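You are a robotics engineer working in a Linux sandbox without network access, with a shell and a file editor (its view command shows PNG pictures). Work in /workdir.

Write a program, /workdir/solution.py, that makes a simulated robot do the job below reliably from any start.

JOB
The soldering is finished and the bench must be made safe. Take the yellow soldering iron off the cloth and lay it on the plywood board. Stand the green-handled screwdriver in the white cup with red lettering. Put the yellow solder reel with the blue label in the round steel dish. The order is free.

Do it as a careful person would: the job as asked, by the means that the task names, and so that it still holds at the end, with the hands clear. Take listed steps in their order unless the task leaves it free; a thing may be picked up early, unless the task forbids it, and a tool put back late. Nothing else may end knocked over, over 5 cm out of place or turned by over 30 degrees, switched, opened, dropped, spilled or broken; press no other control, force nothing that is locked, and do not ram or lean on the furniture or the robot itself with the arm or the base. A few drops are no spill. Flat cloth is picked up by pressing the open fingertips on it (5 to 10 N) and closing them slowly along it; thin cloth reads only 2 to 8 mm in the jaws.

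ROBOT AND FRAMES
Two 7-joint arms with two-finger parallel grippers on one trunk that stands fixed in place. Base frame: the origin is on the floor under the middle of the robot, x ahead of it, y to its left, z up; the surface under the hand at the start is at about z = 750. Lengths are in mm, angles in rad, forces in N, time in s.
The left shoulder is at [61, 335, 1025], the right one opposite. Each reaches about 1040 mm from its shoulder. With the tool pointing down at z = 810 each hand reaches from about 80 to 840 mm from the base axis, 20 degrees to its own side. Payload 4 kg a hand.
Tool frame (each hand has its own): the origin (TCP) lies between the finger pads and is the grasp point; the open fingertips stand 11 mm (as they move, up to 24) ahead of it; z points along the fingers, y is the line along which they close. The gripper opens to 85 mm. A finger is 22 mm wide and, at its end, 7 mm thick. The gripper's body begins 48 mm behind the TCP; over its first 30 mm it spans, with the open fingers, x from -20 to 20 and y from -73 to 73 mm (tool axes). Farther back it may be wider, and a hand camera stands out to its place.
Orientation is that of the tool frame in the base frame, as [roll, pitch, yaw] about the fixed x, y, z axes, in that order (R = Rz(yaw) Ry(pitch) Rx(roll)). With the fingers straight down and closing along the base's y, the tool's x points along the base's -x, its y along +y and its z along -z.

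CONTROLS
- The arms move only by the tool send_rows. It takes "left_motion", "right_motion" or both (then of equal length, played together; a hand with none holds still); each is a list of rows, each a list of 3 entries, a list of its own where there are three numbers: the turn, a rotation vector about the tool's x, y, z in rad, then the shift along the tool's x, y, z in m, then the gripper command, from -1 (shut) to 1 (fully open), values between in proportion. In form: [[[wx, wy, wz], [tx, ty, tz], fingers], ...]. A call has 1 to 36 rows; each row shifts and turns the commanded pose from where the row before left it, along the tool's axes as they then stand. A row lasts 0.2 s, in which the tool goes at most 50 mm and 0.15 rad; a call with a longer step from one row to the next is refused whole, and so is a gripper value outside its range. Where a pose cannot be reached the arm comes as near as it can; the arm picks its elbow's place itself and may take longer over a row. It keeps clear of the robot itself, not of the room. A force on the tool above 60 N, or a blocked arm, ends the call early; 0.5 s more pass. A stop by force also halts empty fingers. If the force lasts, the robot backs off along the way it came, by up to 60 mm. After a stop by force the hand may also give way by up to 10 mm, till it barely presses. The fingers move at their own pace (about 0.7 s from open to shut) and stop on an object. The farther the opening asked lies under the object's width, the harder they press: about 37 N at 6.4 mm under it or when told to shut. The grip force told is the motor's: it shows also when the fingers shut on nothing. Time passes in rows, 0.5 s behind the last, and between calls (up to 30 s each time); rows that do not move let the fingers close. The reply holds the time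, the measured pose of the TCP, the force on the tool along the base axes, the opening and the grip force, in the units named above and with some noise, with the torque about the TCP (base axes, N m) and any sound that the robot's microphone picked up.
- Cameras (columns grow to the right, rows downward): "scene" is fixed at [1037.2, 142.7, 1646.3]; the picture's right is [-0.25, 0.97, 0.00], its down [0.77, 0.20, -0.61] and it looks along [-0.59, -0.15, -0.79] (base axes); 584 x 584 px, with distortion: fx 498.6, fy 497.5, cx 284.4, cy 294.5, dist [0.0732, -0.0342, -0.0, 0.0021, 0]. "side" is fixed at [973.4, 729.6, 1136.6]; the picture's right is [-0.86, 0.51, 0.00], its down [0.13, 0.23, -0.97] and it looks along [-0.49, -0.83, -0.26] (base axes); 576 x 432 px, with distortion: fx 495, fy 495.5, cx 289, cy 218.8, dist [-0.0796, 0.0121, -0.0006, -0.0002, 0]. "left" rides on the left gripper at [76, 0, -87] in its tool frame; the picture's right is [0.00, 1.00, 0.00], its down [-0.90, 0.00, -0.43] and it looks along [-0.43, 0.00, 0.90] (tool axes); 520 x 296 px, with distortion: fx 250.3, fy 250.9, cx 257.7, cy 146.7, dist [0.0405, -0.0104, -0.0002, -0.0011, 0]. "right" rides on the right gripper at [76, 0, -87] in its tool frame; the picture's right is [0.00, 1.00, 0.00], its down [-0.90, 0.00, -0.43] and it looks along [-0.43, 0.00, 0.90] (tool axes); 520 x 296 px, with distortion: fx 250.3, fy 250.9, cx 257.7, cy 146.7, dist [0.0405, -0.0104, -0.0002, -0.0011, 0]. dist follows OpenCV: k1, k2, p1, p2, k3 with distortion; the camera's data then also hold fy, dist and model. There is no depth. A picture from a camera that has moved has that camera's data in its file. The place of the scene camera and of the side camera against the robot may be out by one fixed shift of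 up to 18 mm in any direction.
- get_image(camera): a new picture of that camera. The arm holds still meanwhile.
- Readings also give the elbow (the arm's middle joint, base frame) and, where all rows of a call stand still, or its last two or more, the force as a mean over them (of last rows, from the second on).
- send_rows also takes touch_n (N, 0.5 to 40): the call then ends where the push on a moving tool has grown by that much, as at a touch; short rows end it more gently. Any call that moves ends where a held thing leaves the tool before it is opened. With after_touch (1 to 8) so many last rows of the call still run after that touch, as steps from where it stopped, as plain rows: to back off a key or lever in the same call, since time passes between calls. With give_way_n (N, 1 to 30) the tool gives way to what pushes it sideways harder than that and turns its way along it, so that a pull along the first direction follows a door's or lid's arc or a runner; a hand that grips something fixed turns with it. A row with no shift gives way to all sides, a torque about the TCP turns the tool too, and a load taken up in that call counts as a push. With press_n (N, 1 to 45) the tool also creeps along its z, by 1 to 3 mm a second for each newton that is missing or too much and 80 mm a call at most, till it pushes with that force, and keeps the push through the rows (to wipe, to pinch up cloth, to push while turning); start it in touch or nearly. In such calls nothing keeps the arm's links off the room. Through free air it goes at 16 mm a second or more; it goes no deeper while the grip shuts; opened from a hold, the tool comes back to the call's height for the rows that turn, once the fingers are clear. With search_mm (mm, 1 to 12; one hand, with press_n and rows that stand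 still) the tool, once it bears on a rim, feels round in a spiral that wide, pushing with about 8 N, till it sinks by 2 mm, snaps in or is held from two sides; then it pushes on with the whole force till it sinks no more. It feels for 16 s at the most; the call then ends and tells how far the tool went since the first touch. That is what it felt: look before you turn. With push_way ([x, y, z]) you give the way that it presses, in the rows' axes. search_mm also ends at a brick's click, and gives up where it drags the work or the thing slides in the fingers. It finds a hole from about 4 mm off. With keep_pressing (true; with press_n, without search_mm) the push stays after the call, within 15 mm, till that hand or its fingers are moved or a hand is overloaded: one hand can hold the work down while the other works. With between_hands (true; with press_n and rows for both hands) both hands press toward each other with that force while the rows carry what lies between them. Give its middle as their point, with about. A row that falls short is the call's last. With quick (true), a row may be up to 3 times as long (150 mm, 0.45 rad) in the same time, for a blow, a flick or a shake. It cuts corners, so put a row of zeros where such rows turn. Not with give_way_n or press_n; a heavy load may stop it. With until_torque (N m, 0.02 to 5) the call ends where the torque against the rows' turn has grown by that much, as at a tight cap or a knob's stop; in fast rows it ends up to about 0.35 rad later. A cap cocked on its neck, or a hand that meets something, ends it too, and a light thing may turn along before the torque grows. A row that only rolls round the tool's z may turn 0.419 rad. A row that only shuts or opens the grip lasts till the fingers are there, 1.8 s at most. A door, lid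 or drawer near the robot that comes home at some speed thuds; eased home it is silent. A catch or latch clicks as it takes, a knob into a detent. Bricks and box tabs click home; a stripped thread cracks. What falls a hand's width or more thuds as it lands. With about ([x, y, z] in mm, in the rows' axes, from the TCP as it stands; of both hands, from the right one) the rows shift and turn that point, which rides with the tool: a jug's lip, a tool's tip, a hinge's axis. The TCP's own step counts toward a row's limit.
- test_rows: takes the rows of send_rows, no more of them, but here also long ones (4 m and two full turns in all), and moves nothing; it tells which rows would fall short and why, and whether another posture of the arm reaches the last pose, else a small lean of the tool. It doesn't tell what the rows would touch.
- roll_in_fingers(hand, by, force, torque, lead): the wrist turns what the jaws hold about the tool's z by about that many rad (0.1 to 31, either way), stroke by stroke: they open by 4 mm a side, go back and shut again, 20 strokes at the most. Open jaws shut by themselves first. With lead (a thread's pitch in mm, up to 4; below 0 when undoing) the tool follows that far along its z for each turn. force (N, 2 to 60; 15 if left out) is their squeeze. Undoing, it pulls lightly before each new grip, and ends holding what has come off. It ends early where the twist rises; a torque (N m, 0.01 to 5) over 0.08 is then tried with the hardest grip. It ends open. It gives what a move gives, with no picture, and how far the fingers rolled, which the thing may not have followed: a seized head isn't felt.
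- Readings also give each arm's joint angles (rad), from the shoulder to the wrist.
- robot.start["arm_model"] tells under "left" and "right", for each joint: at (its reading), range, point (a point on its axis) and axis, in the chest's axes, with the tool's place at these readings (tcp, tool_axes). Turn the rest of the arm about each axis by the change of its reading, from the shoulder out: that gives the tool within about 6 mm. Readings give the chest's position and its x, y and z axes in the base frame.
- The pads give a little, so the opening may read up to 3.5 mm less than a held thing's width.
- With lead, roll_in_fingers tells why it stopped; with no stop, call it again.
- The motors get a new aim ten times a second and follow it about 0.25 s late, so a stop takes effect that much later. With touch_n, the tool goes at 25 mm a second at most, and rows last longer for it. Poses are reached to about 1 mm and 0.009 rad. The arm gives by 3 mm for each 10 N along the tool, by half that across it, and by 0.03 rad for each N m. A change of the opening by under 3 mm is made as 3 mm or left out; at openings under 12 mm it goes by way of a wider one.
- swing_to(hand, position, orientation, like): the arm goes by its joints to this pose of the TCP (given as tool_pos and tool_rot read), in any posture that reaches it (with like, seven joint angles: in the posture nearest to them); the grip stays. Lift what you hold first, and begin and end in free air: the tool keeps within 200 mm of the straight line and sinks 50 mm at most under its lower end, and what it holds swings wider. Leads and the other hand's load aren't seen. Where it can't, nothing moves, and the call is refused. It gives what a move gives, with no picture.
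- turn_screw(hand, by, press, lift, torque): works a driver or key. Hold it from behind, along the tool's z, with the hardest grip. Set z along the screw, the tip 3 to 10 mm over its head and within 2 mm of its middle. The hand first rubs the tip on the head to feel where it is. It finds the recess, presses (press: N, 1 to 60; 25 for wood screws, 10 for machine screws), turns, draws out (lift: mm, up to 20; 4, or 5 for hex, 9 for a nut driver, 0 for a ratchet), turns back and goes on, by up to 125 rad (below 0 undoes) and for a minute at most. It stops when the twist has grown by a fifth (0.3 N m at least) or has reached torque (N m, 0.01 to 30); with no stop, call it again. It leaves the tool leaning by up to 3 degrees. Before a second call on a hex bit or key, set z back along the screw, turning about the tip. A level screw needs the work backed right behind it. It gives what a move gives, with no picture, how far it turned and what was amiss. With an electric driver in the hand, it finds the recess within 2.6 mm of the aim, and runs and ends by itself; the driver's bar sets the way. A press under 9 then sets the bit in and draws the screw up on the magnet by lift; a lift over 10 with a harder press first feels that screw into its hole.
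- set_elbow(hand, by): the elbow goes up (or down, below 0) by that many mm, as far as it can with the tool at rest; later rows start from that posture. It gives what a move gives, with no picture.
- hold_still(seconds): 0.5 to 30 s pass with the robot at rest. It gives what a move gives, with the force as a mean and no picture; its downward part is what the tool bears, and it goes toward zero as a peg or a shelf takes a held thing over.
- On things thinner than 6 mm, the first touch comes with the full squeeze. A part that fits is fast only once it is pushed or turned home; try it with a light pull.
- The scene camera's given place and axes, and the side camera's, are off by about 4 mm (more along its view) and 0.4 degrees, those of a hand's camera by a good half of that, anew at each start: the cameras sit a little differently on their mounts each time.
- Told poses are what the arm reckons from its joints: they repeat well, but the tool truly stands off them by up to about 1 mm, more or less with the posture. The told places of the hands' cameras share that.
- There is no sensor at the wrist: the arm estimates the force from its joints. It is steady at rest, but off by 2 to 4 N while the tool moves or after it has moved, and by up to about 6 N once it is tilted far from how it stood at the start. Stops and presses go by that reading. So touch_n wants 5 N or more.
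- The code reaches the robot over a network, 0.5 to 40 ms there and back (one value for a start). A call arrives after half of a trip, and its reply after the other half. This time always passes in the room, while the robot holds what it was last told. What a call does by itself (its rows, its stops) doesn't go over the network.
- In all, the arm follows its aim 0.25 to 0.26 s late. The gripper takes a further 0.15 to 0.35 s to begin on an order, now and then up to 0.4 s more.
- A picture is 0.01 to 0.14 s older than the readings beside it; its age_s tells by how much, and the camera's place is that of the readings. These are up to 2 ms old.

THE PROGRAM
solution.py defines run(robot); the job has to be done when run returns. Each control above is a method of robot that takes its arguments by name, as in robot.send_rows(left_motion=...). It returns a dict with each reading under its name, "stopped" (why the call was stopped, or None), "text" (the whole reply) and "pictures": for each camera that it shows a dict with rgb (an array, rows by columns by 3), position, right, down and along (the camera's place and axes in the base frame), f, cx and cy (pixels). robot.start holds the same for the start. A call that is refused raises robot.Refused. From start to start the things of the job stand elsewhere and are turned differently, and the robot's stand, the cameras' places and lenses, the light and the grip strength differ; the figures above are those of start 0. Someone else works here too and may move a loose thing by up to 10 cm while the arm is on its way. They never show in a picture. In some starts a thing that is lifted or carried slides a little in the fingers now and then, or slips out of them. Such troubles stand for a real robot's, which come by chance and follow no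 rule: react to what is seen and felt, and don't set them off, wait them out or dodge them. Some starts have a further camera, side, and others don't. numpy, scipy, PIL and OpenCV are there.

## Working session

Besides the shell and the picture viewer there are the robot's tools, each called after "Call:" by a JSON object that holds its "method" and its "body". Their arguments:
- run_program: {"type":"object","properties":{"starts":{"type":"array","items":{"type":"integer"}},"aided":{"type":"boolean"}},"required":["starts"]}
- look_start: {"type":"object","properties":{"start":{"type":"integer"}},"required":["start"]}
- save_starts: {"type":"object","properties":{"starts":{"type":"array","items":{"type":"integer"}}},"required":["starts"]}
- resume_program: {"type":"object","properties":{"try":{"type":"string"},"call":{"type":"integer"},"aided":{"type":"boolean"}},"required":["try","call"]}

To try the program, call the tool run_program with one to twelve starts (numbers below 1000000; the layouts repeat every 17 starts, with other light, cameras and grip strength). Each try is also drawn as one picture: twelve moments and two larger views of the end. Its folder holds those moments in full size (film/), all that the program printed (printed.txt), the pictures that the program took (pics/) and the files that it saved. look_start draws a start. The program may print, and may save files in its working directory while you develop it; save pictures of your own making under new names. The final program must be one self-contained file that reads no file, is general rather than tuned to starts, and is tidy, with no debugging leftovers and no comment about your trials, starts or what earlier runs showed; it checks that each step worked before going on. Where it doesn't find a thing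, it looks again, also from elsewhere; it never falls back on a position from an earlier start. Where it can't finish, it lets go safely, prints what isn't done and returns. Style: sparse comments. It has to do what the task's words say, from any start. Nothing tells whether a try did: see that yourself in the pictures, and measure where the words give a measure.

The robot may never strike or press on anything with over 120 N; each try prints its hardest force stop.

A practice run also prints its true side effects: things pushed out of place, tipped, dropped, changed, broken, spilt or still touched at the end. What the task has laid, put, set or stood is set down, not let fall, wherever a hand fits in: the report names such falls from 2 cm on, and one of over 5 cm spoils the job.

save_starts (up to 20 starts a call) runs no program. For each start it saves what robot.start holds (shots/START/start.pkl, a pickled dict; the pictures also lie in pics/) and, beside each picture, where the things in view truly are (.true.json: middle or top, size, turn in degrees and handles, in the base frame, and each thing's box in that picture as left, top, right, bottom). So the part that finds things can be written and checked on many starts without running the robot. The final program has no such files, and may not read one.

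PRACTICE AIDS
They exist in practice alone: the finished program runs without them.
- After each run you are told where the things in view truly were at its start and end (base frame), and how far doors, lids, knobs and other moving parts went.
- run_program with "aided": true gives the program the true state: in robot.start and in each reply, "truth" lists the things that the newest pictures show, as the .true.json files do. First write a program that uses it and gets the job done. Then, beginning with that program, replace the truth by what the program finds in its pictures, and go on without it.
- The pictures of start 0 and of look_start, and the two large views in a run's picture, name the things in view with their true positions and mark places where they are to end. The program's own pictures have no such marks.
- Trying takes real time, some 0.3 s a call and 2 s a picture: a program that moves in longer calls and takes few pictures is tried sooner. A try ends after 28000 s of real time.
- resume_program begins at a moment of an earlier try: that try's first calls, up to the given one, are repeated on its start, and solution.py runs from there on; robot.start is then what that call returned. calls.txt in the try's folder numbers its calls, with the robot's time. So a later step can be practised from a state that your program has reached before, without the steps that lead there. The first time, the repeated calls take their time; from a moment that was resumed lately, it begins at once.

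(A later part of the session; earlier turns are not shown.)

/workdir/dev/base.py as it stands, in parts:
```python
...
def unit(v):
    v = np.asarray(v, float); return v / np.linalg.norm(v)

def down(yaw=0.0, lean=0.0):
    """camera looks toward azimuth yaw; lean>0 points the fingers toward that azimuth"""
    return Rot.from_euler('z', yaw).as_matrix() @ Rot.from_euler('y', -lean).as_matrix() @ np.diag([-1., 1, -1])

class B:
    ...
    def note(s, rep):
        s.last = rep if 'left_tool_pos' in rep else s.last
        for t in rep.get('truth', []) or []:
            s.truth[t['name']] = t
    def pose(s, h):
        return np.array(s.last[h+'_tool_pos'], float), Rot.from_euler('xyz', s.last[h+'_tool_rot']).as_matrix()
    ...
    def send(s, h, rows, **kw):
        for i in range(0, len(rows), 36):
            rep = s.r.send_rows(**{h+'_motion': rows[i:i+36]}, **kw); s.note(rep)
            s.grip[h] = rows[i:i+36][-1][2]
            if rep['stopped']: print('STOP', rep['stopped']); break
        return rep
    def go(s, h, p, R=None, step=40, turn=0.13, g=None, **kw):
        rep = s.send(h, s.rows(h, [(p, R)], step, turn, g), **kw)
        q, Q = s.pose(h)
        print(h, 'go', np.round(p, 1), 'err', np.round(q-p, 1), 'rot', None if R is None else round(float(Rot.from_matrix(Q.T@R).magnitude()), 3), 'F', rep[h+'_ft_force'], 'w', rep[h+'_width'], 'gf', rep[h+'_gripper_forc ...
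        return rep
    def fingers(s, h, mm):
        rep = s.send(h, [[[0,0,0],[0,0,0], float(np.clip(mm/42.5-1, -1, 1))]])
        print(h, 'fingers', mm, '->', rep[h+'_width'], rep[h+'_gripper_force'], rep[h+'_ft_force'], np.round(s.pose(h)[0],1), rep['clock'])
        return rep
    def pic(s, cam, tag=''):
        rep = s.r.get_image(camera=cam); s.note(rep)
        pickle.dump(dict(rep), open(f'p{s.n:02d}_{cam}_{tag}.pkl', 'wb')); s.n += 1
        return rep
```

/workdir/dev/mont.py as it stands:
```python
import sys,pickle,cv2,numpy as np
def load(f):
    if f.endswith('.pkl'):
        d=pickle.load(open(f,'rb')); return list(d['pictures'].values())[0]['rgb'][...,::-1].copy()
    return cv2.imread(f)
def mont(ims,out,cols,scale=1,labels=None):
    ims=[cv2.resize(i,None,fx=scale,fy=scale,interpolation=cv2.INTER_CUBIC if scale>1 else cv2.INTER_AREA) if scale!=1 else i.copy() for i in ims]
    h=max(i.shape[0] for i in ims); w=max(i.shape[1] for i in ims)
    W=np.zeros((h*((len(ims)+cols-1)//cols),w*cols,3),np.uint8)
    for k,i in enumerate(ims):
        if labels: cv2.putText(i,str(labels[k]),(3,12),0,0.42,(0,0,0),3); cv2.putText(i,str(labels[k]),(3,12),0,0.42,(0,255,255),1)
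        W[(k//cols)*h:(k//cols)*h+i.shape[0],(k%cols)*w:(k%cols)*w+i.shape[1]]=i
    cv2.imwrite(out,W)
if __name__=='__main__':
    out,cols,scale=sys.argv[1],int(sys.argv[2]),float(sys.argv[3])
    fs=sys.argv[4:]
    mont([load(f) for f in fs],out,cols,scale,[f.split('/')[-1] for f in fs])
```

View /workdir/viz/a.png

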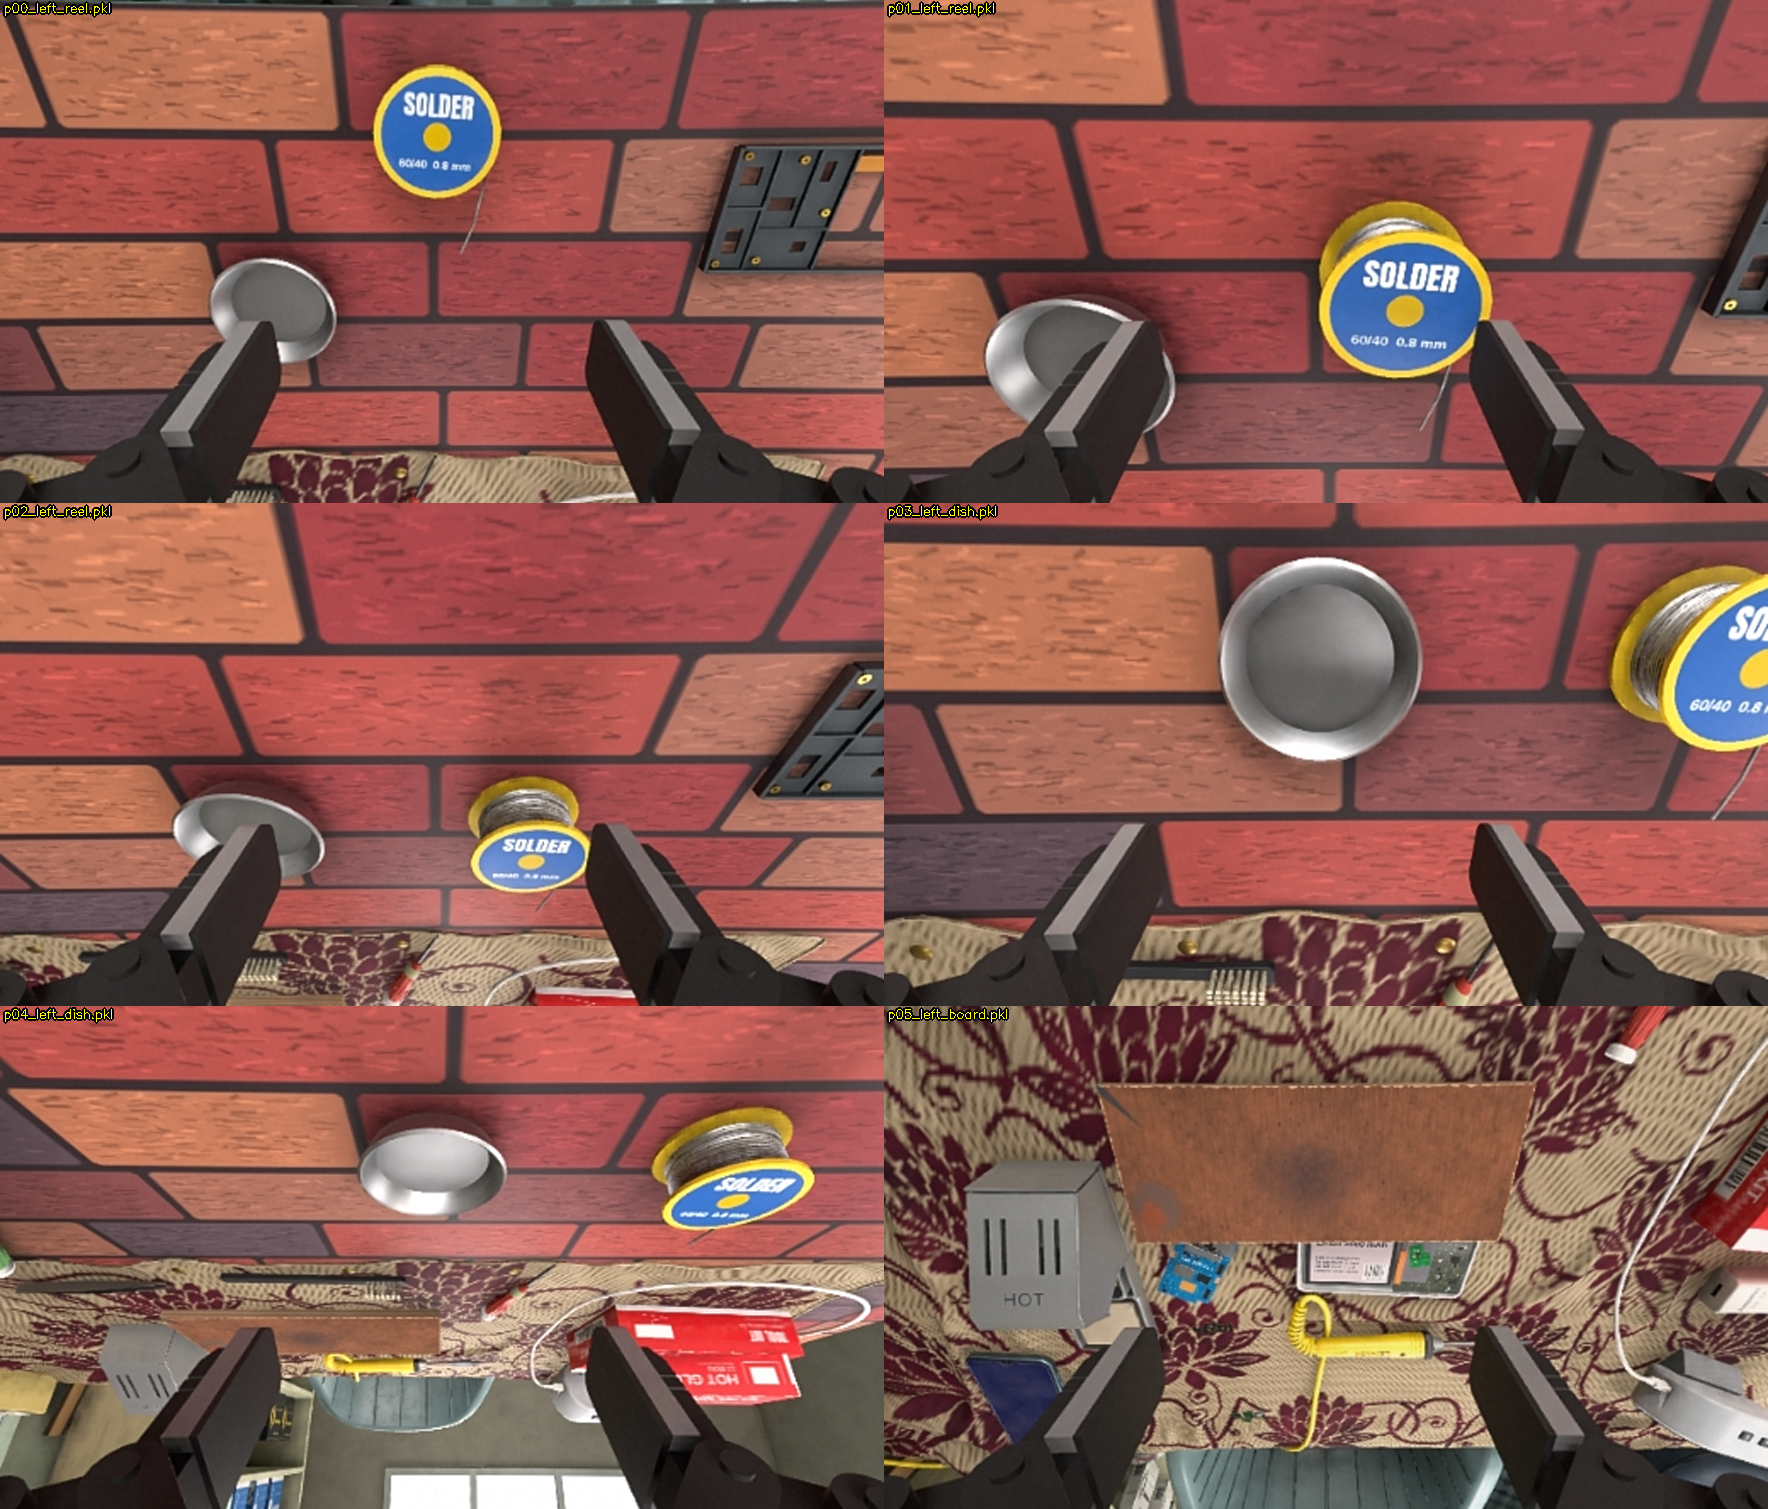

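View /workdir/viz/b.png

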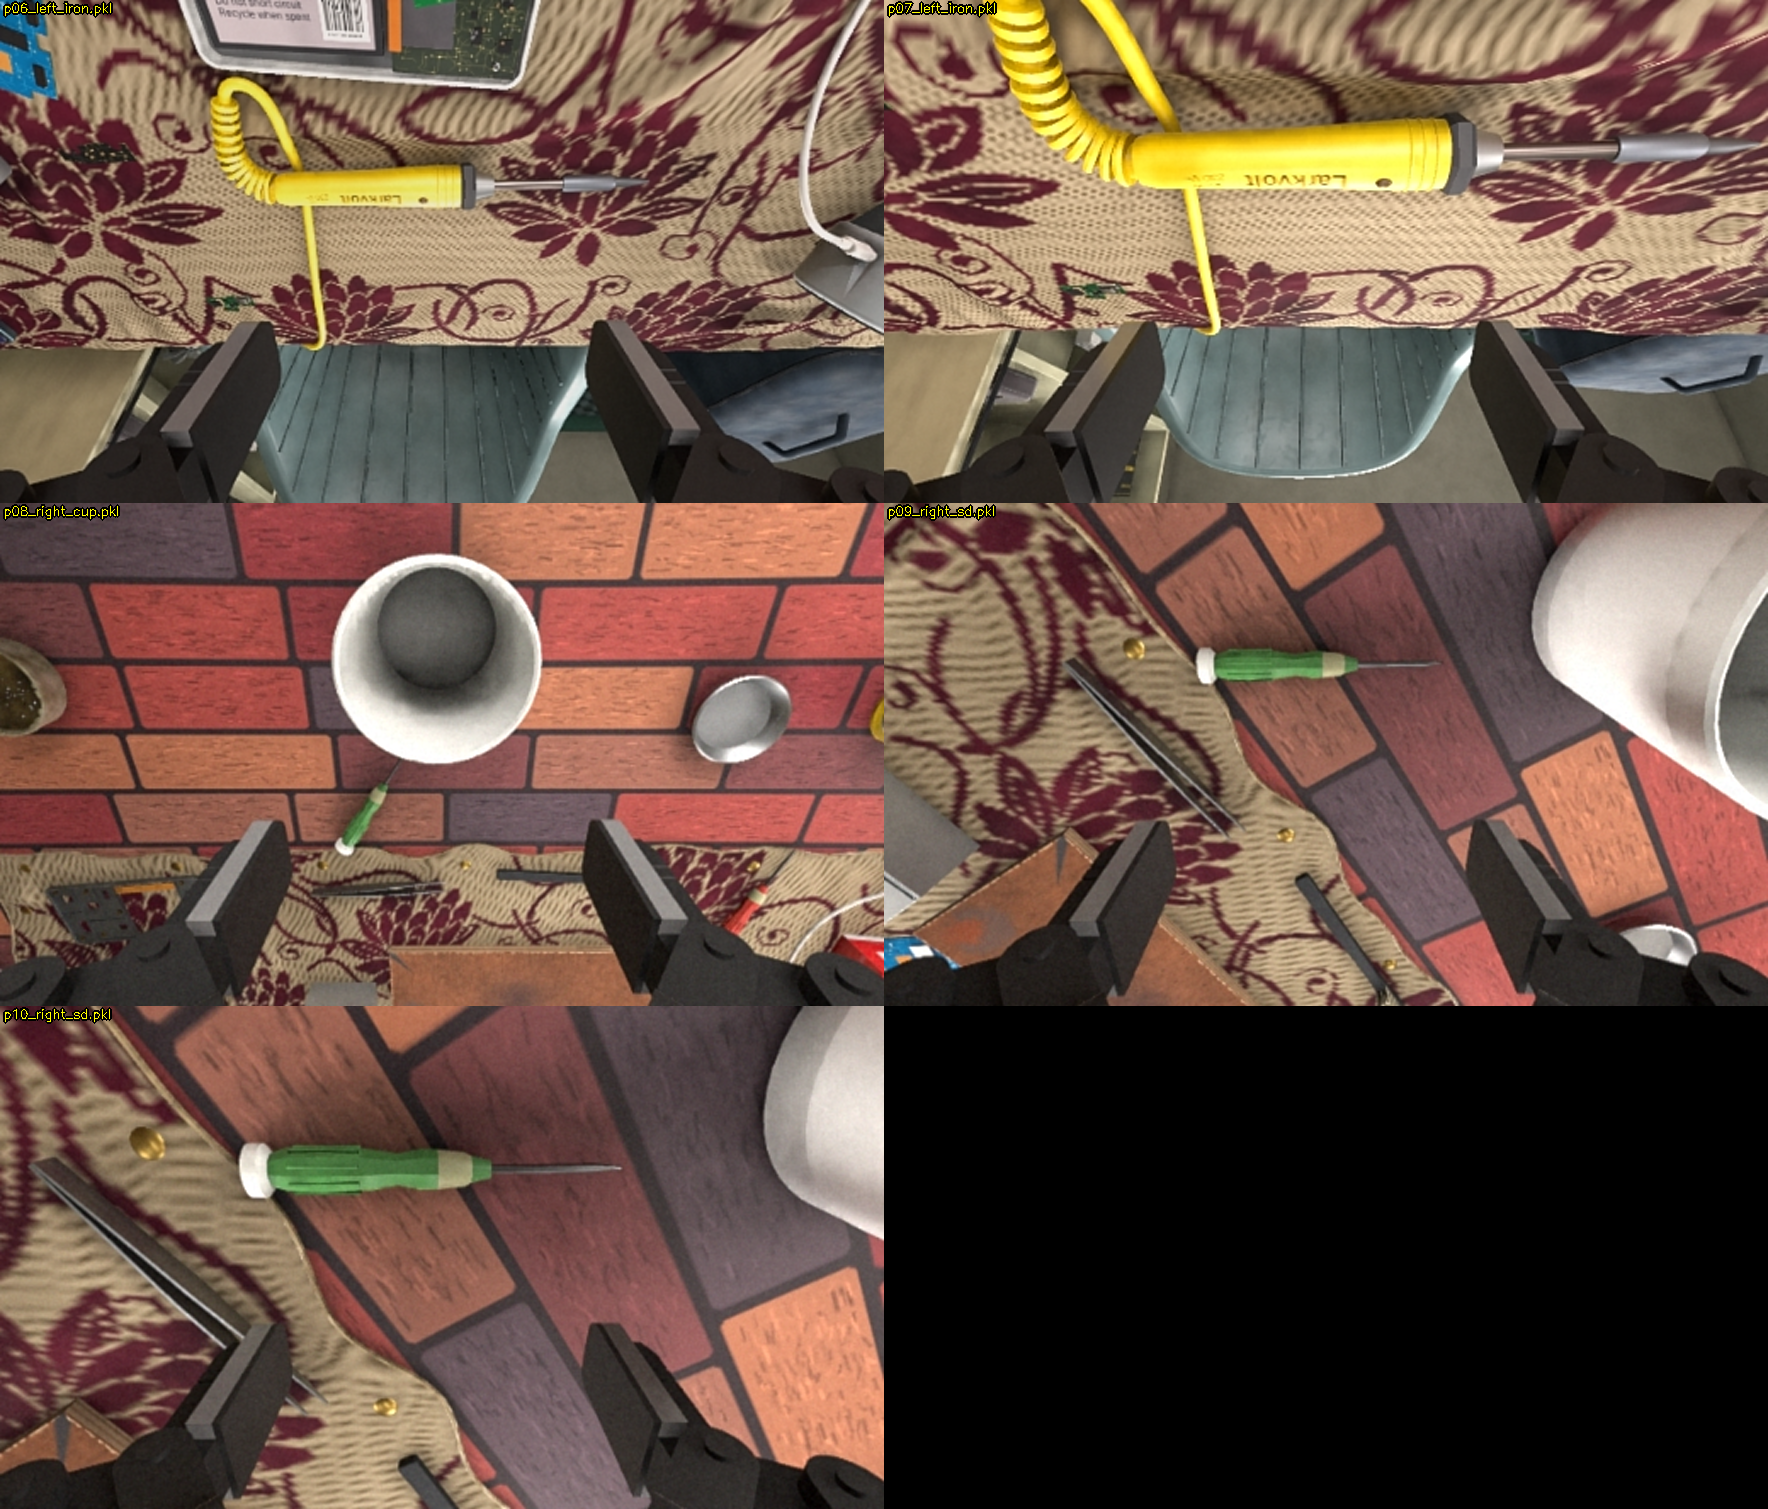

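```bash
cd /workdir; cat > dev/kin.py <<'E'
import numpy as np, pickle
from scipy.spatial.transform import Rotation as Rot
class Arm:
    def __init__(s, start, h):
        m = start['arm_model'][h]
        C = np.array(start['chest axes']).T; c = np.array(start['chest position'])
        s.at = np.array(m['at']); s.lo, s.hi = np.array(m['range']).T
        s.pt = np.array(m['point'])@C.T + c; s.ax = np.array(m['axis'])@C.T
        s.ax /= np.linalg.norm(s.ax,axis=1)[:,None]
        s.tcp = C@m['tcp'] + c; s.R = C@np.array(m['tool_axes']).T
    def fk(s, q):
        R = np.eye(3); t = np.zeros(3); P=[]; A=[]
        Rs = Rot.from_rotvec(s.ax*(q-s.at)[:,None]).as_matrix()
        for i in range(7):
            P.append(R@s.pt[i]+t); A.append(R@s.ax[i])
            t = t + R@(s.pt[i]-Rs[i]@s.pt[i]); R = R@Rs[i]
        return R@s.tcp+t, R@s.R, np.array(P), np.array(A)
if __name__=='__main__':
    st = pickle.load(open('shots/0/start.pkl','rb'))
    np.set_printoptions(precision=3,suppress=True)
    for h in ('left','right'):
        a = Arm(st,h); p,R,P,A = a.fk(np.zeros(7)); print(h,p,R,P,A,sep='\n')
    a=Arm(st,'left')
    for q in ([0.234, 1.398, -1.141, 0.532, 1.548, 1.08, 2.304],[-0.543, 0.866, -1.761, 1.778, 0.841, 1.578, 1.836]):
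        p,R,P,A=a.fk(np.array(q)); print(p,P[3],P[5])
E
python3 dev/kin.py
cat > dev/meas0.py <<'E'
import pickle,cv2,numpy as np
def cam(f):
    d=pickle.load(open(f,'rb')); return list(d['pictures'].values())[0]
def ray(c,u,v):
    K=np.array([[c['f'],0,c['cx']],[0,c['fy'],c['cy']],[0,0,1]])
    x,y=cv2.undistortPoints(np.array([[[u,v]]],float),K,np.array(c['dist'],float))[0,0]
    return c['right']*x+c['down']*y+c['along']
def hit(c,u,v,z):
    r=ray(c,u,v); return c['position']+r*(z-c['position'][2])/r[2]
if __name__=='__main__':
    np.set_printoptions(precision=1,suppress=True)
    c=cam('runs/002_start0/p06_left_iron.pkl')
    for n,(u,v) in dict(rear=(273,190),front=(462,186),collar=(476,186),tip=(645,182),coil=(222,100),top=(420,165),bot=(420,208)).items():
        print(n,hit(c,u/1.7,v/1.7,762))
    c=cam('runs/002_start0/p07_left_iron.pkl')
    for n,(u,v) in dict(rear=(1133,160),front=(1450,154),collar=(1474,154),tip=(1757,145),top=(1380,120),bot=(1380,193)).items():
        print(n,hit(c,(u-884)/1.7,v/1.7,762))
E
python3 dev/meas0.py
```

```text
left
[  59.843  328.618 2069.246]
[[-1.  0. -0.]
 [-0. -1. -0.]
 [-0. -0.  1.]]
[[  59.968  330.024  896.3  ]
 [  60.009  335.358 1024.7  ]
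 [  59.974  341.792 1235.055]
 [  59.988  335.414 1445.465]
 [  59.948  329.035 1653.9  ]
 [  59.975  328.825 1759.746]
 [  59.873  328.67  1927.146]]
[[ 0.  0. -1.]
 [-0.  1.  0.]
 [-0. -0.  1.]
 [-0.  1.  0.]
 [-0.  0.  1.]
 [-0.  1.  0.]
 [-0. -0.  1.]]
right
[  60.31  -328.684 2069.41 ]
[[-1.     0.001  0.   ]
 [-0.001 -1.    -0.   ]
 [ 0.    -0.     1.   ]]
[[  60.232 -329.976  896.3  ]
 [  60.185 -335.347 1024.7  ]
 [  60.239 -341.735 1235.049]
 [  60.241 -335.375 1445.473]
 [  60.311 -329.006 1653.945]
 [  60.274 -328.811 1759.909]
 [  60.311 -328.673 1927.409]]
[[ 0.     0.     1.   ]
 [-0.     1.     0.   ]
 [-0.    -0.    -1.   ]
 [-0.001  1.     0.   ]
 [-0.    -0.    -1.   ]
 [-0.     1.     0.   ]
 [-0.     0.    -1.   ]]
[873.847  36.418 833.593] [ 464.376  243.122 1102.785] [ 699.813   35.261 1089.525]
[400.285 199.607 999.767] [ 324.169  504.728 1302.106] [ 401.631  200.158 1309.263]
rear [874.9 -28.  762. ]
front [871.4  78.2 762. ]
collar [871.4  86.  762. ]
tip [868.7 178.4 762. ]
coil [820.6 -35.2 762. ]
top [857.   55.2 762. ]
bot [888.2  54.2 762. ]
rear [874.  -27.6 762. ]
front [870.8  80.7 762. ]
collar [870.9  88.8 762. ]
tip [867.8 179.1 762. ]
top [855.8  55.1 762. ]
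bot [892.   59.5 762. ]
```

```bash
cd /workdir; cat dev/base.py > solution.py; cat >> solution.py <<'E'

def ext(w): return 11 + np.sqrt(57.15**2 - (w/2-5.5)**2) - 43.5
def run(robot):
    b = B(robot); h='left'
    Z=[[0,0,0],[0,0,0],1]
    b.go(h,[400,330,850],down())
    for i in range(2):
        b.send(h,[Z,Z,Z]); print('still',b.last['left_tool_pos'],b.last['left_tool_rot'],b.last['left_ft_force'])
    for i in range(3): b.go(h,[400,330,850],down())
    for w in (85,52,30,16):
        b.fingers(h,w)
        b.go(h,[400,330,750+ext(w)+8],down())
        r=b.go(h,[400,330,750+ext(w)-6],down(),step=1,touch_n=6)
        print('tip z', b.pose(h)[0][2]-ext(w))
        r=robot.hold_still(seconds=0.5); b.note(r); print(r['left_tool_pos'],r['left_ft_force'])
        b.go(h,[400,330,800],down())
    b.go(h,[450,300,950],down())
    th=np.radians(28)
    def ori(th):
        z=np.array([np.sin(th),0,-np.cos(th)]); x=np.array([0,1.,0]); return np.c_[x,np.cross(z,x),z]
    R=ori(th); c=np.array([872,45,762.]); z=R[:,2]
    b.fingers(h,40)
    b.go(h,[650,100,930],R)
    b.go(h,c-z*110,R); b.pic(h,'iron')
    b.go(h,c-z*45,R); b.pic(h,'iron')
    b.go(h,c-z*15,R,step=1.5,touch_n=6); b.pic(h,'iron')
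    p=b.pose(h)[0]; print('e', (p-c)@z+ext(40))
    b.fingers(h,0); b.fingers(h,0)
    b.pic(h,'iron'); b.pic('side')
    print(b.truth['soldering iron'])
    p=b.pose(h)[0]
    b.go(h,p+[-5,0,15],R,step=5); b.go(h,p+[-20,0,50],R,step=10); b.pic(h,'up'); b.pic('side'); b.pic('scene')
    print(b.truth['soldering iron'])
    R2=ori(th+np.radians(7)); g=R.T@(c-p)
    c2=np.array([712,-40,780.])
    b.go(h,c2-R2@g+[0,0,30],R2,step=15); b.pic(h,'over'); b.pic('side'); b.pic('scene')
    print(b.truth['soldering iron'])
    b.go(h,c2-R2@g+[0,0,-8],R2,step=1.5,touch_n=6); b.pic(h,'down'); b.pic('side')
    print(b.truth['soldering iron'],b.truth['plywood work board'])
    b.fingers(h,36); p=b.pose(h)[0]
    b.go(h,p-R2[:,2]*80,R2,step=15); b.pic(h,'after');
    b.go(h,[450,300,1000],down()); b.pic('side'); b.pic('scene')
    print(b.truth['soldering iron'],b.truth['plywood work board'])
    r=robot.hold_still(seconds=10); b.pic('scene')
    print(b.truth['soldering iron'],b.truth['plywood work board'])
E
```

```text
(no output)
```

Call:
{"method": "run_program", "body": {"starts": [0], "aided": true}}

```text
start 0: the program ran to its end; ended at 117 s after 64 calls; force stops 0; side effects: none; picture: runs/003_start0/film.png
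truly, at the start (base frame, mm): soldering iron middle [854.0, 65.0, 762.0], turned 90.0 degrees; plywood work board middle [694.0, -20.0, 761.0], turned 90.0 degrees; green screwdriver middle [472.0, -157.0, 756.0], turned 148.0 degrees; white tool cup middle [342.0, -108.0, 803.0], turned 13.0 degrees; solder reel middle [323.0, 194.0, 763.0], turned 86.0 degrees; steel parts dish middle [403.0, 108.0, 757.0], turned -59.0 degrees; red screwdriver middle [575.0, 175.0, 756.0], turned 160.0 degrees; black board brush middle [555.0, 15.0, 758.0], turned 87.0 degrees
truly, at the end (base frame, mm): soldering iron middle [854.0, 65.0, 762.0], turned 90.0 degrees; plywood work board middle [694.0, -20.0, 761.0], turned 90.0 degrees; green screwdriver middle [472.0, -157.0, 756.0], turned 148.0 degrees; white tool cup middle [342.0, -108.0, 803.0], turned 13.0 degrees; solder reel middle [323.0, 194.0, 763.0], turned 86.0 degrees; steel parts dish middle [403.0, 108.0, 757.0], turned -59.0 degrees; dark phone mid-frame middle [350.0, 400.0, 753.0], turned 90.0 degrees; red glue box middle [675.0, 360.0, 810.0], turned 95.0 degrees; red screwdriver middle [575.0, 175.0, 756.0], turned 160.0 degrees; red tool kit box middle [690.0, 352.0, 771.0], turned 84.0 degrees; white usb cable middle [724.0, 390.0, 754.0]; black board brush middle [555.0, 15.0, 758.0], turned 87.0 degrees; white charger middle [804.0, 338.0, 762.0], turned -180.0 degrees
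truly, parts that move: near board screw turns from 0 (shut) to 360 (open) degrees: 0 at the start, 0 to 0 on the way, 0 at the end; far board screw turns from 0 (shut) to 360 (open) degrees: 0 at the start, 0 to 0 on the way, 0 at the end; tweezers leg turns from 0 (shut) to 5 (open) degrees: -0 at the start, -0 to -0 on the way, -0 at the end
 0.1 q [-0.01, 1.114, -0.82, 1.211, 1.564, 0.846, 3.061] t 86.9
e -78.60105578368591
left fingers 0 -> 0.0 26.9 [0.7, -2.3, -0.4] [819.1 142.5 848.9] 88.3
left fingers 0 -> 0.0 26.6 [0.8, -2.4, -0.2] [819.1 142.5 848.8] 89.1
{'name': 'soldering iron', 'centre': [854.0, 65.0, 762.0], 'size': [228.0, 62.0, 24.0], 'yaw': 90.0, 'tilt': 1, 'foot_top_z': [748.0, 777.0]}
left go [814.1 142.5 863.8] err [  5.   0. -15.] rot 0.408 F [0.9, -2.1, -0.4] w 0.0 gf 26.9 q [-0.014, 1.114, -0.822, 1.215, 1.566, 0.84, 3.068] t 89.9
left go [799.1 142.5 898.8] err [ 20.   0. -50.] rot 0.408 F [0.8, -2.2, -0.2] w 0.0 gf 26.4 q [-0.014, 1.114, -0.822, 1.215, 1.566, 0.84, 3.068] t 90.7
{'name': 'soldering iron', 'centre': [854.0, 65.0, 762.0], 'size': [228.0, 62.0, 24.0], 'yaw': 90.0, 'tilt': 1, 'foot_top_z': [748.0, 777.0]}
left go [648.9  57.5 889.7] err [22.3 10.3 -5.9] rot 0.052 F [1.3, -1.3, -1.8] w 0.0 gf 26.4 q [0.016, 0.955, -0.993, 1.581, 1.592, 1.012, 3.06] t 93.8
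{'name': 'soldering iron', 'centre': [854.0, 65.0, 762.0], 'size': [228.0, 62.0, 24.0], 'yaw': 90.0, 'tilt': 1, 'foot_top_z': [748.0, 777.0]}
left go [648.9  57.5 851.7] err [-0.6 -0.3 -0.5] rot 0.008 F [1.1, -2.2, -1.4] w 0.0 gf 26.7 q [0.054, 0.979, -0.955, 1.644, 1.642, 0.993, 2.991] t 99.9
{'name': 'soldering iron', 'centre': [854.0, 65.0, 762.0], 'size': [228.0, 62.0, 24.0], 'yaw': 90.0, 'tilt': 1, 'foot_top_z': [748.0, 777.0]} {'name': 'plywood work board', 'centre': [694.0, -20.0, 761.0], 'size': [266.0, 108.0, 9.0], 'yaw': 90.0, 'tilt': 7, 'foot_top_z': [750.0, 772.0]}
left fingers 36 -> 36.0 0.1 [1.1, -1.6, -0.9] [648.2  57.1 850.8] 101.3
left go [602.3  57.1 916.3] err [0.3 0.2 0.3] rot 0.006 F [1.0, -0.5, 0.3] w 36.0 gf 0.1 q [0.017, 0.838, -1.065, 1.724, 1.513, 1.063, 3.019] t 103.0
left go [ 450  300 1000] err [-0.3  0.1 -0.4] rot 0.004 F [0.0, -0.8, -0.1] w 36.0 gf 0.0 q [-0.754, 0.534, -1.264, 1.705, 0.531, 1.3, 2.52] t 106.2
{'name': 'soldering iron', 'centre': [854.0, 65.0, 762.0], 'size': [228.0, 62.0, 24.0], 'yaw': 90.0, 'tilt': 1, 'foot_top_z': [748.0, 777.0]} {'name': 'plywood work board', 'centre': [694.0, -20.0, 761.0], 'size': [266.0, 108.0, 9.0], 'yaw': 90.0, 'tilt': 7, 'foot_top_z': [750.0, 772.0]}
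{'name': 'soldering iron', 'centre': [854.0, 65.0, 762.0], 'size': [228.0, 62.0, 24.0], 'yaw': 90.0, 'tilt': 1, 'foot_top_z': [748.0, 777.0]} {'name': 'plywood work board', 'centre': [694.0, -20.0, 761.0], 'size': [266.0, 108.0, 9.0], 'yaw': 90.0, 'tilt': 7, 'foot_top_z': [750.0, 772.0]}
```

```bash
cd /workdir; head -42 runs/003_start0/printed.txt | cut -c1-260
```

```text
left go [400 330 850] err [-0.2  0.2  0.2] rot 0.003 F [-0.1, 0.4, -1.7] w 85.3 gf 0.1 q [-0.291, 0.415, -0.37, 2.126, 0.243, 0.642, 2.896] t 2.4
still [399.7, 330.1, 850.7] [-3.142, 0.0, -3.14] [0.0, 0.6, -1.8]
still [399.6, 330.1, 850.6] [-3.142, 0.0, -3.14] [0.1, 0.6, -1.6]
left go [400 330 850] err [ 0.3  0.  -0.3] rot 0.001 F [0.5, 0.0, 0.4] w 85.3 gf 0.1 q [-0.312, 0.421, -0.401, 2.126, 0.271, 0.642, 2.866] t 5.4
left go [400 330 850] err [ 0.4  0.  -0.1] rot 0.002 F [0.3, 1.3, -0.2] w 85.3 gf 0.1 q [-0.335, 0.426, -0.431, 2.124, 0.291, 0.648, 2.843] t 6.1
left go [400 330 850] err [-0.4  0.  -0.1] rot 0.002 F [0.4, -1.5, -2.1] w 85.3 gf 0.1 q [-0.356, 0.429, -0.461, 2.126, 0.311, 0.649, 2.822] t 6.9
left fingers 85 -> 85.3 0.1 [0.3, -1.4, -2.2] [399.6 329.9 849.8] 7.6
left go [400.  330.  769.1] err [-0.2 -0.4  0.1] rot 0.009 F [1.6, 0.3, -1.7] w 85.3 gf 0.0 q [-0.232, 0.62, -0.309, 2.197, 0.48, 0.389, 2.677] t 9.0
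STOP stopped in row 14 (left hand): the force on the tool changed by as much as was asked; the commanded pose now lies on the row's line, as far along as the tool got
left go [400.  330.  755.1] err [ 0.1 -0.2  5.7] rot 0.003 F [0.1, 0.4, -2.9] w 85.3 gf 0.4 q [-0.213, 0.641, -0.284, 2.203, 0.496, 0.361, 2.655] t 12.4
tip z 749.7440302599058
[400.1, 329.9, 760.8] [0.1, 0.4, -2.9]
left go [400 330 800] err [-0.6  0.3 -0.6] rot 0.007 F [-0.2, 1.9, -2.1] w 85.3 gf 0.1 q [-0.288, 0.543, -0.384, 2.187, 0.442, 0.476, 2.7] t 14.1
left fingers 52 -> 52.6 0.0 [0.5, 1.2, -1.5] [399.4 330.3 799.4] 15.3
left go [400.  330.  778.8] err [-0.1 -0.7  0.2] rot 0.003 F [0.5, -0.1, 0.2] w 52.6 gf 0.1 q [-0.257, 0.599, -0.344, 2.19, 0.476, 0.426, 2.669] t 16.2
STOP stopped in row 12 (left hand): the force on the tool changed by as much as was asked; the commanded pose now lies on the row's line, as far along as the tool got
left go [400.  330.  764.8] err [-0.1 -0.3  5.6] rot 0.003 F [2.1, 0.0, 1.4] w 52.6 gf 0.2 q [-0.241, 0.618, -0.323, 2.197, 0.496, 0.396, 2.651] t 19.1
tip z 749.5532803257782
[400.0, 329.7, 770.4] [2.1, 0.1, 1.3]
left go [400 330 800] err [ 0.2 -0.4  0.2] rot 0.007 F [1.9, -0.3, -1.0] w 52.6 gf 0.0 q [-0.304, 0.55, -0.405, 2.176, 0.449, 0.494, 2.7] t 20.9
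left fingers 30 -> 30.2 0.0 [2.0, 0.2, 0.4] [400.4 329.5 800.3] 22.1
left go [400.  330.  781.9] err [-0.6  0.8 -0.9] rot 0.002 F [1.5, 0.8, 0.3] w 30.2 gf 0.1 q [-0.271, 0.593, -0.358, 2.192, 0.489, 0.431, 2.66] t 22.8
STOP stopped in row 14 (left hand): the force on the tool changed by as much as was asked; the commanded pose now lies on the row's line, as far along as the tool got
left go [400.  330.  767.9] err [-0.1 -0.5  5.3] rot 0.002 F [0.5, -0.7, -1.4] w 30.2 gf 0.1 q [-0.251, 0.613, -0.339, 2.197, 0.506, 0.407, 2.639] t 26.2
tip z 749.3451199983533
[399.8, 329.5, 773.2] [0.3, -1.0, -1.8]
left go [400 330 800] err [0.7 0.5 0.6] rot 0.006 F [1.1, 0.2, 0.1] w 30.2 gf 0.0 q [-0.314, 0.552, -0.417, 2.173, 0.459, 0.501, 2.691] t 27.9
left fingers 16 -> 16.6 0.1 [1.9, -1.0, -0.3] [399.6 330.4 799.6] 29.1
left go [400.  330.  782.6] err [-0.2 -1.2  0.3] rot 0.003 F [-0.3, 0.1, -0.1] w 16.6 gf 0.0 q [-0.276, 0.593, -0.374, 2.189, 0.494, 0.443, 2.648] t 29.8
STOP stopped in row 13 (left hand): the force on the tool changed by as much as was asked; the commanded pose now lies on the row's line, as far along as the tool got
left go [400.  330.  768.6] err [0.8 0.4 5.7] rot 0.004 F [1.2, 1.1, 0.2] w 16.6 gf 0.0 q [-0.264, 0.614, -0.353, 2.19, 0.515, 0.417, 2.634] t 32.9
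tip z 749.7047068489879
[400.8, 330.4, 774.3] [1.2, 1.2, -0.5]
left go [400 330 800] err [-0.3  0.1  0. ] rot 0.003 F [0.8, 1.5, -1.4] w 16.6 gf 0.1 q [-0.316, 0.552, -0.422, 2.178, 0.469, 0.497, 2.67] t 34.7
left go [450 300 950] err [-0.3 -0.2  0. ] rot 0.004 F [3.0, -1.7, 0.6] w 16.6 gf 0.1 q [-0.394, 0.37, -0.627, 1.815, 0.25, 1.037, 2.812] t 36.3
left fingers 40 -> 40.3 0.1 [1.4, -1.2, 0.9] [449.7 299.8 949.8] 37.6
left go [650 100 930] err [-34.8  37.3   4.6] rot 0.297 F [1.3, 0.7, -0.6] w 40.3 gf 0.0 q [-0.222, 1.206, -1.679, 1.573, 1.618, 1.646, 3.067] t 40.7
left go [820.4  45.  859.1] err [-204.3   91.9   74.4] rot 0.296 F [2.1, 0.9, -1.0] w 40.3 gf 0.1 q [-0.222, 1.173, -1.63, 1.571, 1.587, 1.6, 3.065] t 41.4
left go [850.9  45.  801.7] err [-233.7   91.4  130.7] rot 0.296 F [1.7, -1.3, -0.9] w 40.3 gf 0.1 q [-0.216, 1.204, -1.667, 1.567, 1.618, 1.637, 3.067] t 42.2
left go [865.   45.  775.2] err [-45.7  97.7  73.6] rot 0.417 F [-0.1, -1.4, -0.6] w 40.3 gf 0.1 q [-0.01, 1.114, -0.82, 1.211, 1.564, 0.846, 3.061] t 86.9
e -78.60105578368591
left fingers 0 -> 0.0 26.9 [0.7, -2.3, -0.4] [819.1 142.5 848.9] 88.3
```

```bash
cd /workdir; cat >> dev/base.py <<'E'

def ext(w): return 11 + np.sqrt(57.15**2 - (w/2-5.5)**2) - 43.5
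def rz(a): return Rot.from_euler('z', a).as_matrix()
def ry(a): return Rot.from_euler('y', a).as_matrix()
def wrap(a): return (a+np.pi) % (2*np.pi) - np.pi
def ik(h, p, R, psi=0.0):
    s = 1 if h == 'left' else -1
    S = np.array([60, 335*s, 1025.]); a, b = 420.8, 314.3
    W = p - 309.5*R[:, 2]; d = np.linalg.norm(W-S); n = (W-S)/d
    if not 245 < d < 733: return None
    q4 = np.arccos((d*d-a*a-b*b)/(2*a*b)); al = (d*d+a*a-b*b)/(2*d)
    up = unit([0, 0, 1]-n*n[2])
    E = S + n*al + np.sqrt(a*a-al*al)*(up*np.cos(psi)+np.cross(n, up)*np.sin(psi))
    u = (E-S)/a; y = unit(np.cross(u, W-E))
    F = np.c_[np.cross(y, u), y, u]
    q1, q2, q3 = Rot.from_matrix(F).as_euler('ZYZ')
    if abs(q3) > np.pi/2: q1, q2, q3 = wrap(q1+np.pi), -q2, wrap(q3+np.pi)
    q5, q6, q7 = Rot.from_matrix((F@ry(q4)).T@R@np.diag([-1., -1, 1])).as_euler('ZYZ')
    return np.array([-s*q1, q2, s*q3, q4, s*q5, q6, s*q7])
def swing(b, h, p, R, psi=0):
    q = ik(h, np.array(p, float), R, psi); print('like', np.round(q, 2))
    r = b.r.swing_to(hand=h, position=[float(v) for v in p], orientation=Rot.from_matrix(R).as_euler('xyz').tolist(), like=q.tolist()); b.note(r)
    print('swing', r['stopped'], np.round(b.pose(h)[0]-p, 1), r[h+'_joint angles'], r['clock'])
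E
cat dev/base.py > solution.py; cat >> solution.py <<'E'

def run(robot):
    b = B(robot); h='left'
    th=np.radians(28)
    def ori(th):
        z=np.array([np.sin(th),0,-np.cos(th)]); x=np.array([0,-1.,0]); return np.c_[x,np.cross(z,x),z]
    R=ori(th); c=np.array([872,45,762.]); z=R[:,2]
    b.fingers(h,40)
    swing(b,h,c-z*220,R); print(b.last['text'][:300])
    b.go(h,c-z*110,R); b.pic(h,'iron')
    b.go(h,c-z*45,R); b.pic(h,'iron')
    b.go(h,c-z*15,R,step=1.5,touch_n=6); b.pic(h,'iron')
    p=b.pose(h)[0]; print('e', (p-c)@z+ext(40))
    b.fingers(h,0); b.fingers(h,0)
    b.pic(h,'iron'); b.pic('side')
    def tr(): print([(b.truth[k]['centre'],b.truth[k]['yaw'],b.truth[k]['tilt'],b.truth[k]['foot_top_z']) for k in ('soldering iron','plywood work board')])
    tr()
    p=b.pose(h)[0]
    b.go(h,p+[-5,0,15],R,step=5); b.go(h,p+[-20,0,50],R,step=10); b.pic(h,'up'); b.pic('side'); b.pic('scene')
    tr()
    R2=ori(th+np.radians(7)); g=R.T@(c-p)
    c2=np.array([712,-40,780.])
    b.go(h,c2-R2@g+[0,0,30],R2,step=15); b.pic(h,'over'); b.pic('side'); b.pic('scene')
    tr()
    b.go(h,c2-R2@g+[0,0,-8],R2,step=1.5,touch_n=6); b.pic(h,'down'); b.pic('side')
    tr()
    b.fingers(h,36); p=b.pose(h)[0]
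    b.go(h,p-R2[:,2]*80,R2,step=15); b.pic(h,'after');
    swing(b,h,[450,300,1000],down(np.pi)); b.pic('side'); b.pic('scene')
    tr()
    r=robot.hold_still(seconds=10); b.pic('scene')
    tr()
E
```

```text
(no output)
```

Call:
{"method": "run_program", "body": {"starts": [0], "aided": true}}

```text
start 0: the program ran to its end; ended at 44 s after 32 calls; force stops 0; side effects: none; picture: runs/004_start0/film.png
truly, at the start (base frame, mm): soldering iron middle [854.0, 65.0, 762.0], turned 90.0 degrees; plywood work board middle [694.0, -20.0, 761.0], turned 90.0 degrees; green screwdriver middle [472.0, -157.0, 756.0], turned 148.0 degrees; white tool cup middle [342.0, -108.0, 803.0], turned 13.0 degrees; solder reel middle [323.0, 194.0, 763.0], turned 86.0 degrees; steel parts dish middle [403.0, 108.0, 757.0], turned -59.0 degrees; red screwdriver middle [575.0, 175.0, 756.0], turned 160.0 degrees; black board brush middle [555.0, 15.0, 758.0], turned 87.0 degrees
truly, at the end (base frame, mm): soldering iron middle [720.0, -17.0, 781.0], turned 88.0 degrees; plywood work board middle [694.0, -20.0, 761.0], turned 90.0 degrees; green screwdriver middle [472.0, -157.0, 756.0], turned 148.0 degrees; white tool cup middle [342.0, -108.0, 803.0], turned 13.0 degrees; solder reel middle [323.0, 194.0, 763.0], turned 86.0 degrees; steel parts dish middle [403.0, 108.0, 757.0], turned -59.0 degrees; dark phone mid-frame middle [350.0, 400.0, 753.0], turned 90.0 degrees; red glue box middle [675.0, 360.0, 810.0], turned 95.0 degrees; red screwdriver middle [575.0, 175.0, 756.0], turned 160.0 degrees; red tool kit box middle [690.0, 352.0, 771.0], turned 84.0 degrees; white usb cable middle [724.0, 390.0, 754.0]; black board brush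 middle [555.0, 15.0, 758.0], turned 87.0 degrees; white charger middle [804.0, 338.0, 762.0], turned -180.0 degrees
truly, parts that move: far board screw turns from 0 (shut) to 360 (open) degrees: 0 at the start, 0 to 0 on the way, 0 at the end; near board screw turns from 0 (shut) to 360 (open) degrees: 0 at the start, 0 to 0 on the way, 0 at the end; tweezers leg turns from 0 (shut) to 5 (open) degrees: -0 at the start, -0 to -0 on the way, -0 at the end
1, 1.005]
left_elbow: [350.1, 185.0, 1293.0]
right
left go [820.4  45.  859.1] err [ 0.   0.1 -0.2] rot 0.006 F [-0.5, -0.7, 0.2] w 40.3 gf 0.2 q [0.438, 1.096, 0.023, 0.745, 0.234, 0.862, 1.03] t 8.1
left go [850.9  45.  801.7] err [ 0.7 -0.7  1.6] rot 0.006 F [1.7, 0.4, 0.4] w 40.3 gf 0.1 q [0.417, 1.264, 0.016, 0.548, 0.223, 0.888, 1.049] t 9.1
STOP stopped in row 16 (left hand): the force on the tool changed by as much as was asked; the commanded pose now lies on the row's line, as far along as the tool got
left go [865.   45.  775.2] err [-5.3 -0.7 11.2] rot 0.005 F [1.6, -0.3, -0.2] w 40.3 gf 0.1 q [0.412, 1.316, 0.014, 0.482, 0.22, 0.901, 1.058] t 12.8
e -4.538474852738851
left fingers 0 -> 20.2 37.2 [0.2, 0.0, -0.1] [858.1  44.2 786.6] 14.2
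left fingers 0 -> 20.2 37.0 [0.2, 0.0, -0.1] [858.1  44.3 786.6] 14.9
[([854.0, 66.0, 762.0], 90.0, 1, [748.0, 777.0]), ([694.0, -20.0, 761.0], 90.0, 7, [750.0, 772.0])]
left go [853.1  44.3 801.6] err [0.3 0.3 0.1] rot 0.004 F [1.4, -2.0, -0.7] w 20.2 gf 36.4 q [0.417, 1.278, 0.017, 0.524, 0.227, 0.906, 1.052] t 16.3
left go [838.1  44.3 836.6] err [-0.2  0.4 -0.5] rot 0.009 F [1.1, -0.7, -1.2] w 19.4 gf 37.3 q [0.422, 1.175, 0.01, 0.644, 0.229, 0.881, 1.049] t 17.7
[([834.0, 66.0, 812.0], 89.0, 2, [796.0, 827.0]), ([694.0, -20.0, 761.0], 90.0, 7, [750.0, 772.0])]
STOP stopped in row 12 (left hand): the held thing left the tool; the commanded pose is now the measured one
left go [695.2 -40.7 832.7] err [-0.1 -1.3  0.3] rot 0.005 F [-0.2, -1.1, -0.9] w 0.0 gf 25.7 q [0.827, 0.944, 0.283, 1.286, 0.356, 0.48, 0.578] t 21.0
[([700.0, -20.0, 778.0], 92.0, 7, [760.0, 797.0]), ([694.0, -20.0, 761.0], 90.0, 7, [750.0, 772.0])]
left go [695.2 -40.7 794.7] err [ 1.1 -1.2  0.3] rot 0.004 F [2.5, 0.3, 1.0] w 0.0 gf 25.6 q [0.836, 1.007, 0.302, 1.293, 0.361, 0.417, 0.539] t 26.9
[([709.0, -17.0, 780.0], 88.0, 7, [762.0, 797.0]), ([694.0, -20.0, 761.0], 90.0, 6, [751.0, 772.0])]
left fingers 36 -> 36.0 0.2 [1.4, 1.2, 2.4] [696.2 -42.2 796. ] 28.3
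left go [650.3 -42.2 861.5] err [-0.   0.4 -0.6] rot 0.004 F [1.6, 1.3, -0.9] w 36.0 gf 0.0 q [0.902, 0.836, 0.311, 1.424, 0.375, 0.469, 0.529] t 30.1
like [ 0.09  0.25  0.    1.73 -0.    1.17 -0.09]
swing None [-0.1  0.5  0.3] [0.079, 0.243, 0.009, 1.731, -0.003, 1.166, -0.072] 32.9
[([720.0, -17.0, 781.0], 88.0, 7, [763.0, 799.0]), ([694.0, -20.0, 761.0], 90.0, 7, [750.0, 772.0])]
[([720.0, -17.0, 781.0], 88.0, 7, [763.0, 799.0]), ([694.0, -20.0, 761.0], 90.0, 7, [750.0, 772.0])]
```

```bash
cd /workdir; cd runs/004_start0; ls *.pkl; python3 - <<'E'
import sys; sys.path.insert(0,'/workdir/dev')
from mont import *
import glob
fs=sorted(glob.glob('p*.pkl'))
L=[f for f in fs if 'left' in f]; S=[f for f in fs if 'side' in f]; C=[f for f in fs if 'scene' in f]
ims=[load(f) for f in L[1:7]]+[cv2.resize(load(f)[230:430,0:350],(520,296)) for f in S[:3]]+[cv2.resize(load(f)[384:584,80:430],(520,296)) for f in C[:3]]
mont(ims,'/workdir/viz/a.png',3,1,L[1:7]+S[:3]+C[:3])
E
```

```text
p00_left_iron.pkl
p01_left_iron.pkl
p02_left_iron.pkl
p03_left_iron.pkl
p04_side_.pkl
p05_left_up.pkl
p06_side_.pkl
p07_scene_.pkl
p08_left_over.pkl
p09_side_.pkl
p10_scene_.pkl
p11_left_down.pkl
p12_side_.pkl
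p13_left_after.pkl
p14_side_.pkl
p15_scene_.pkl
p16_scene_.pkl
```

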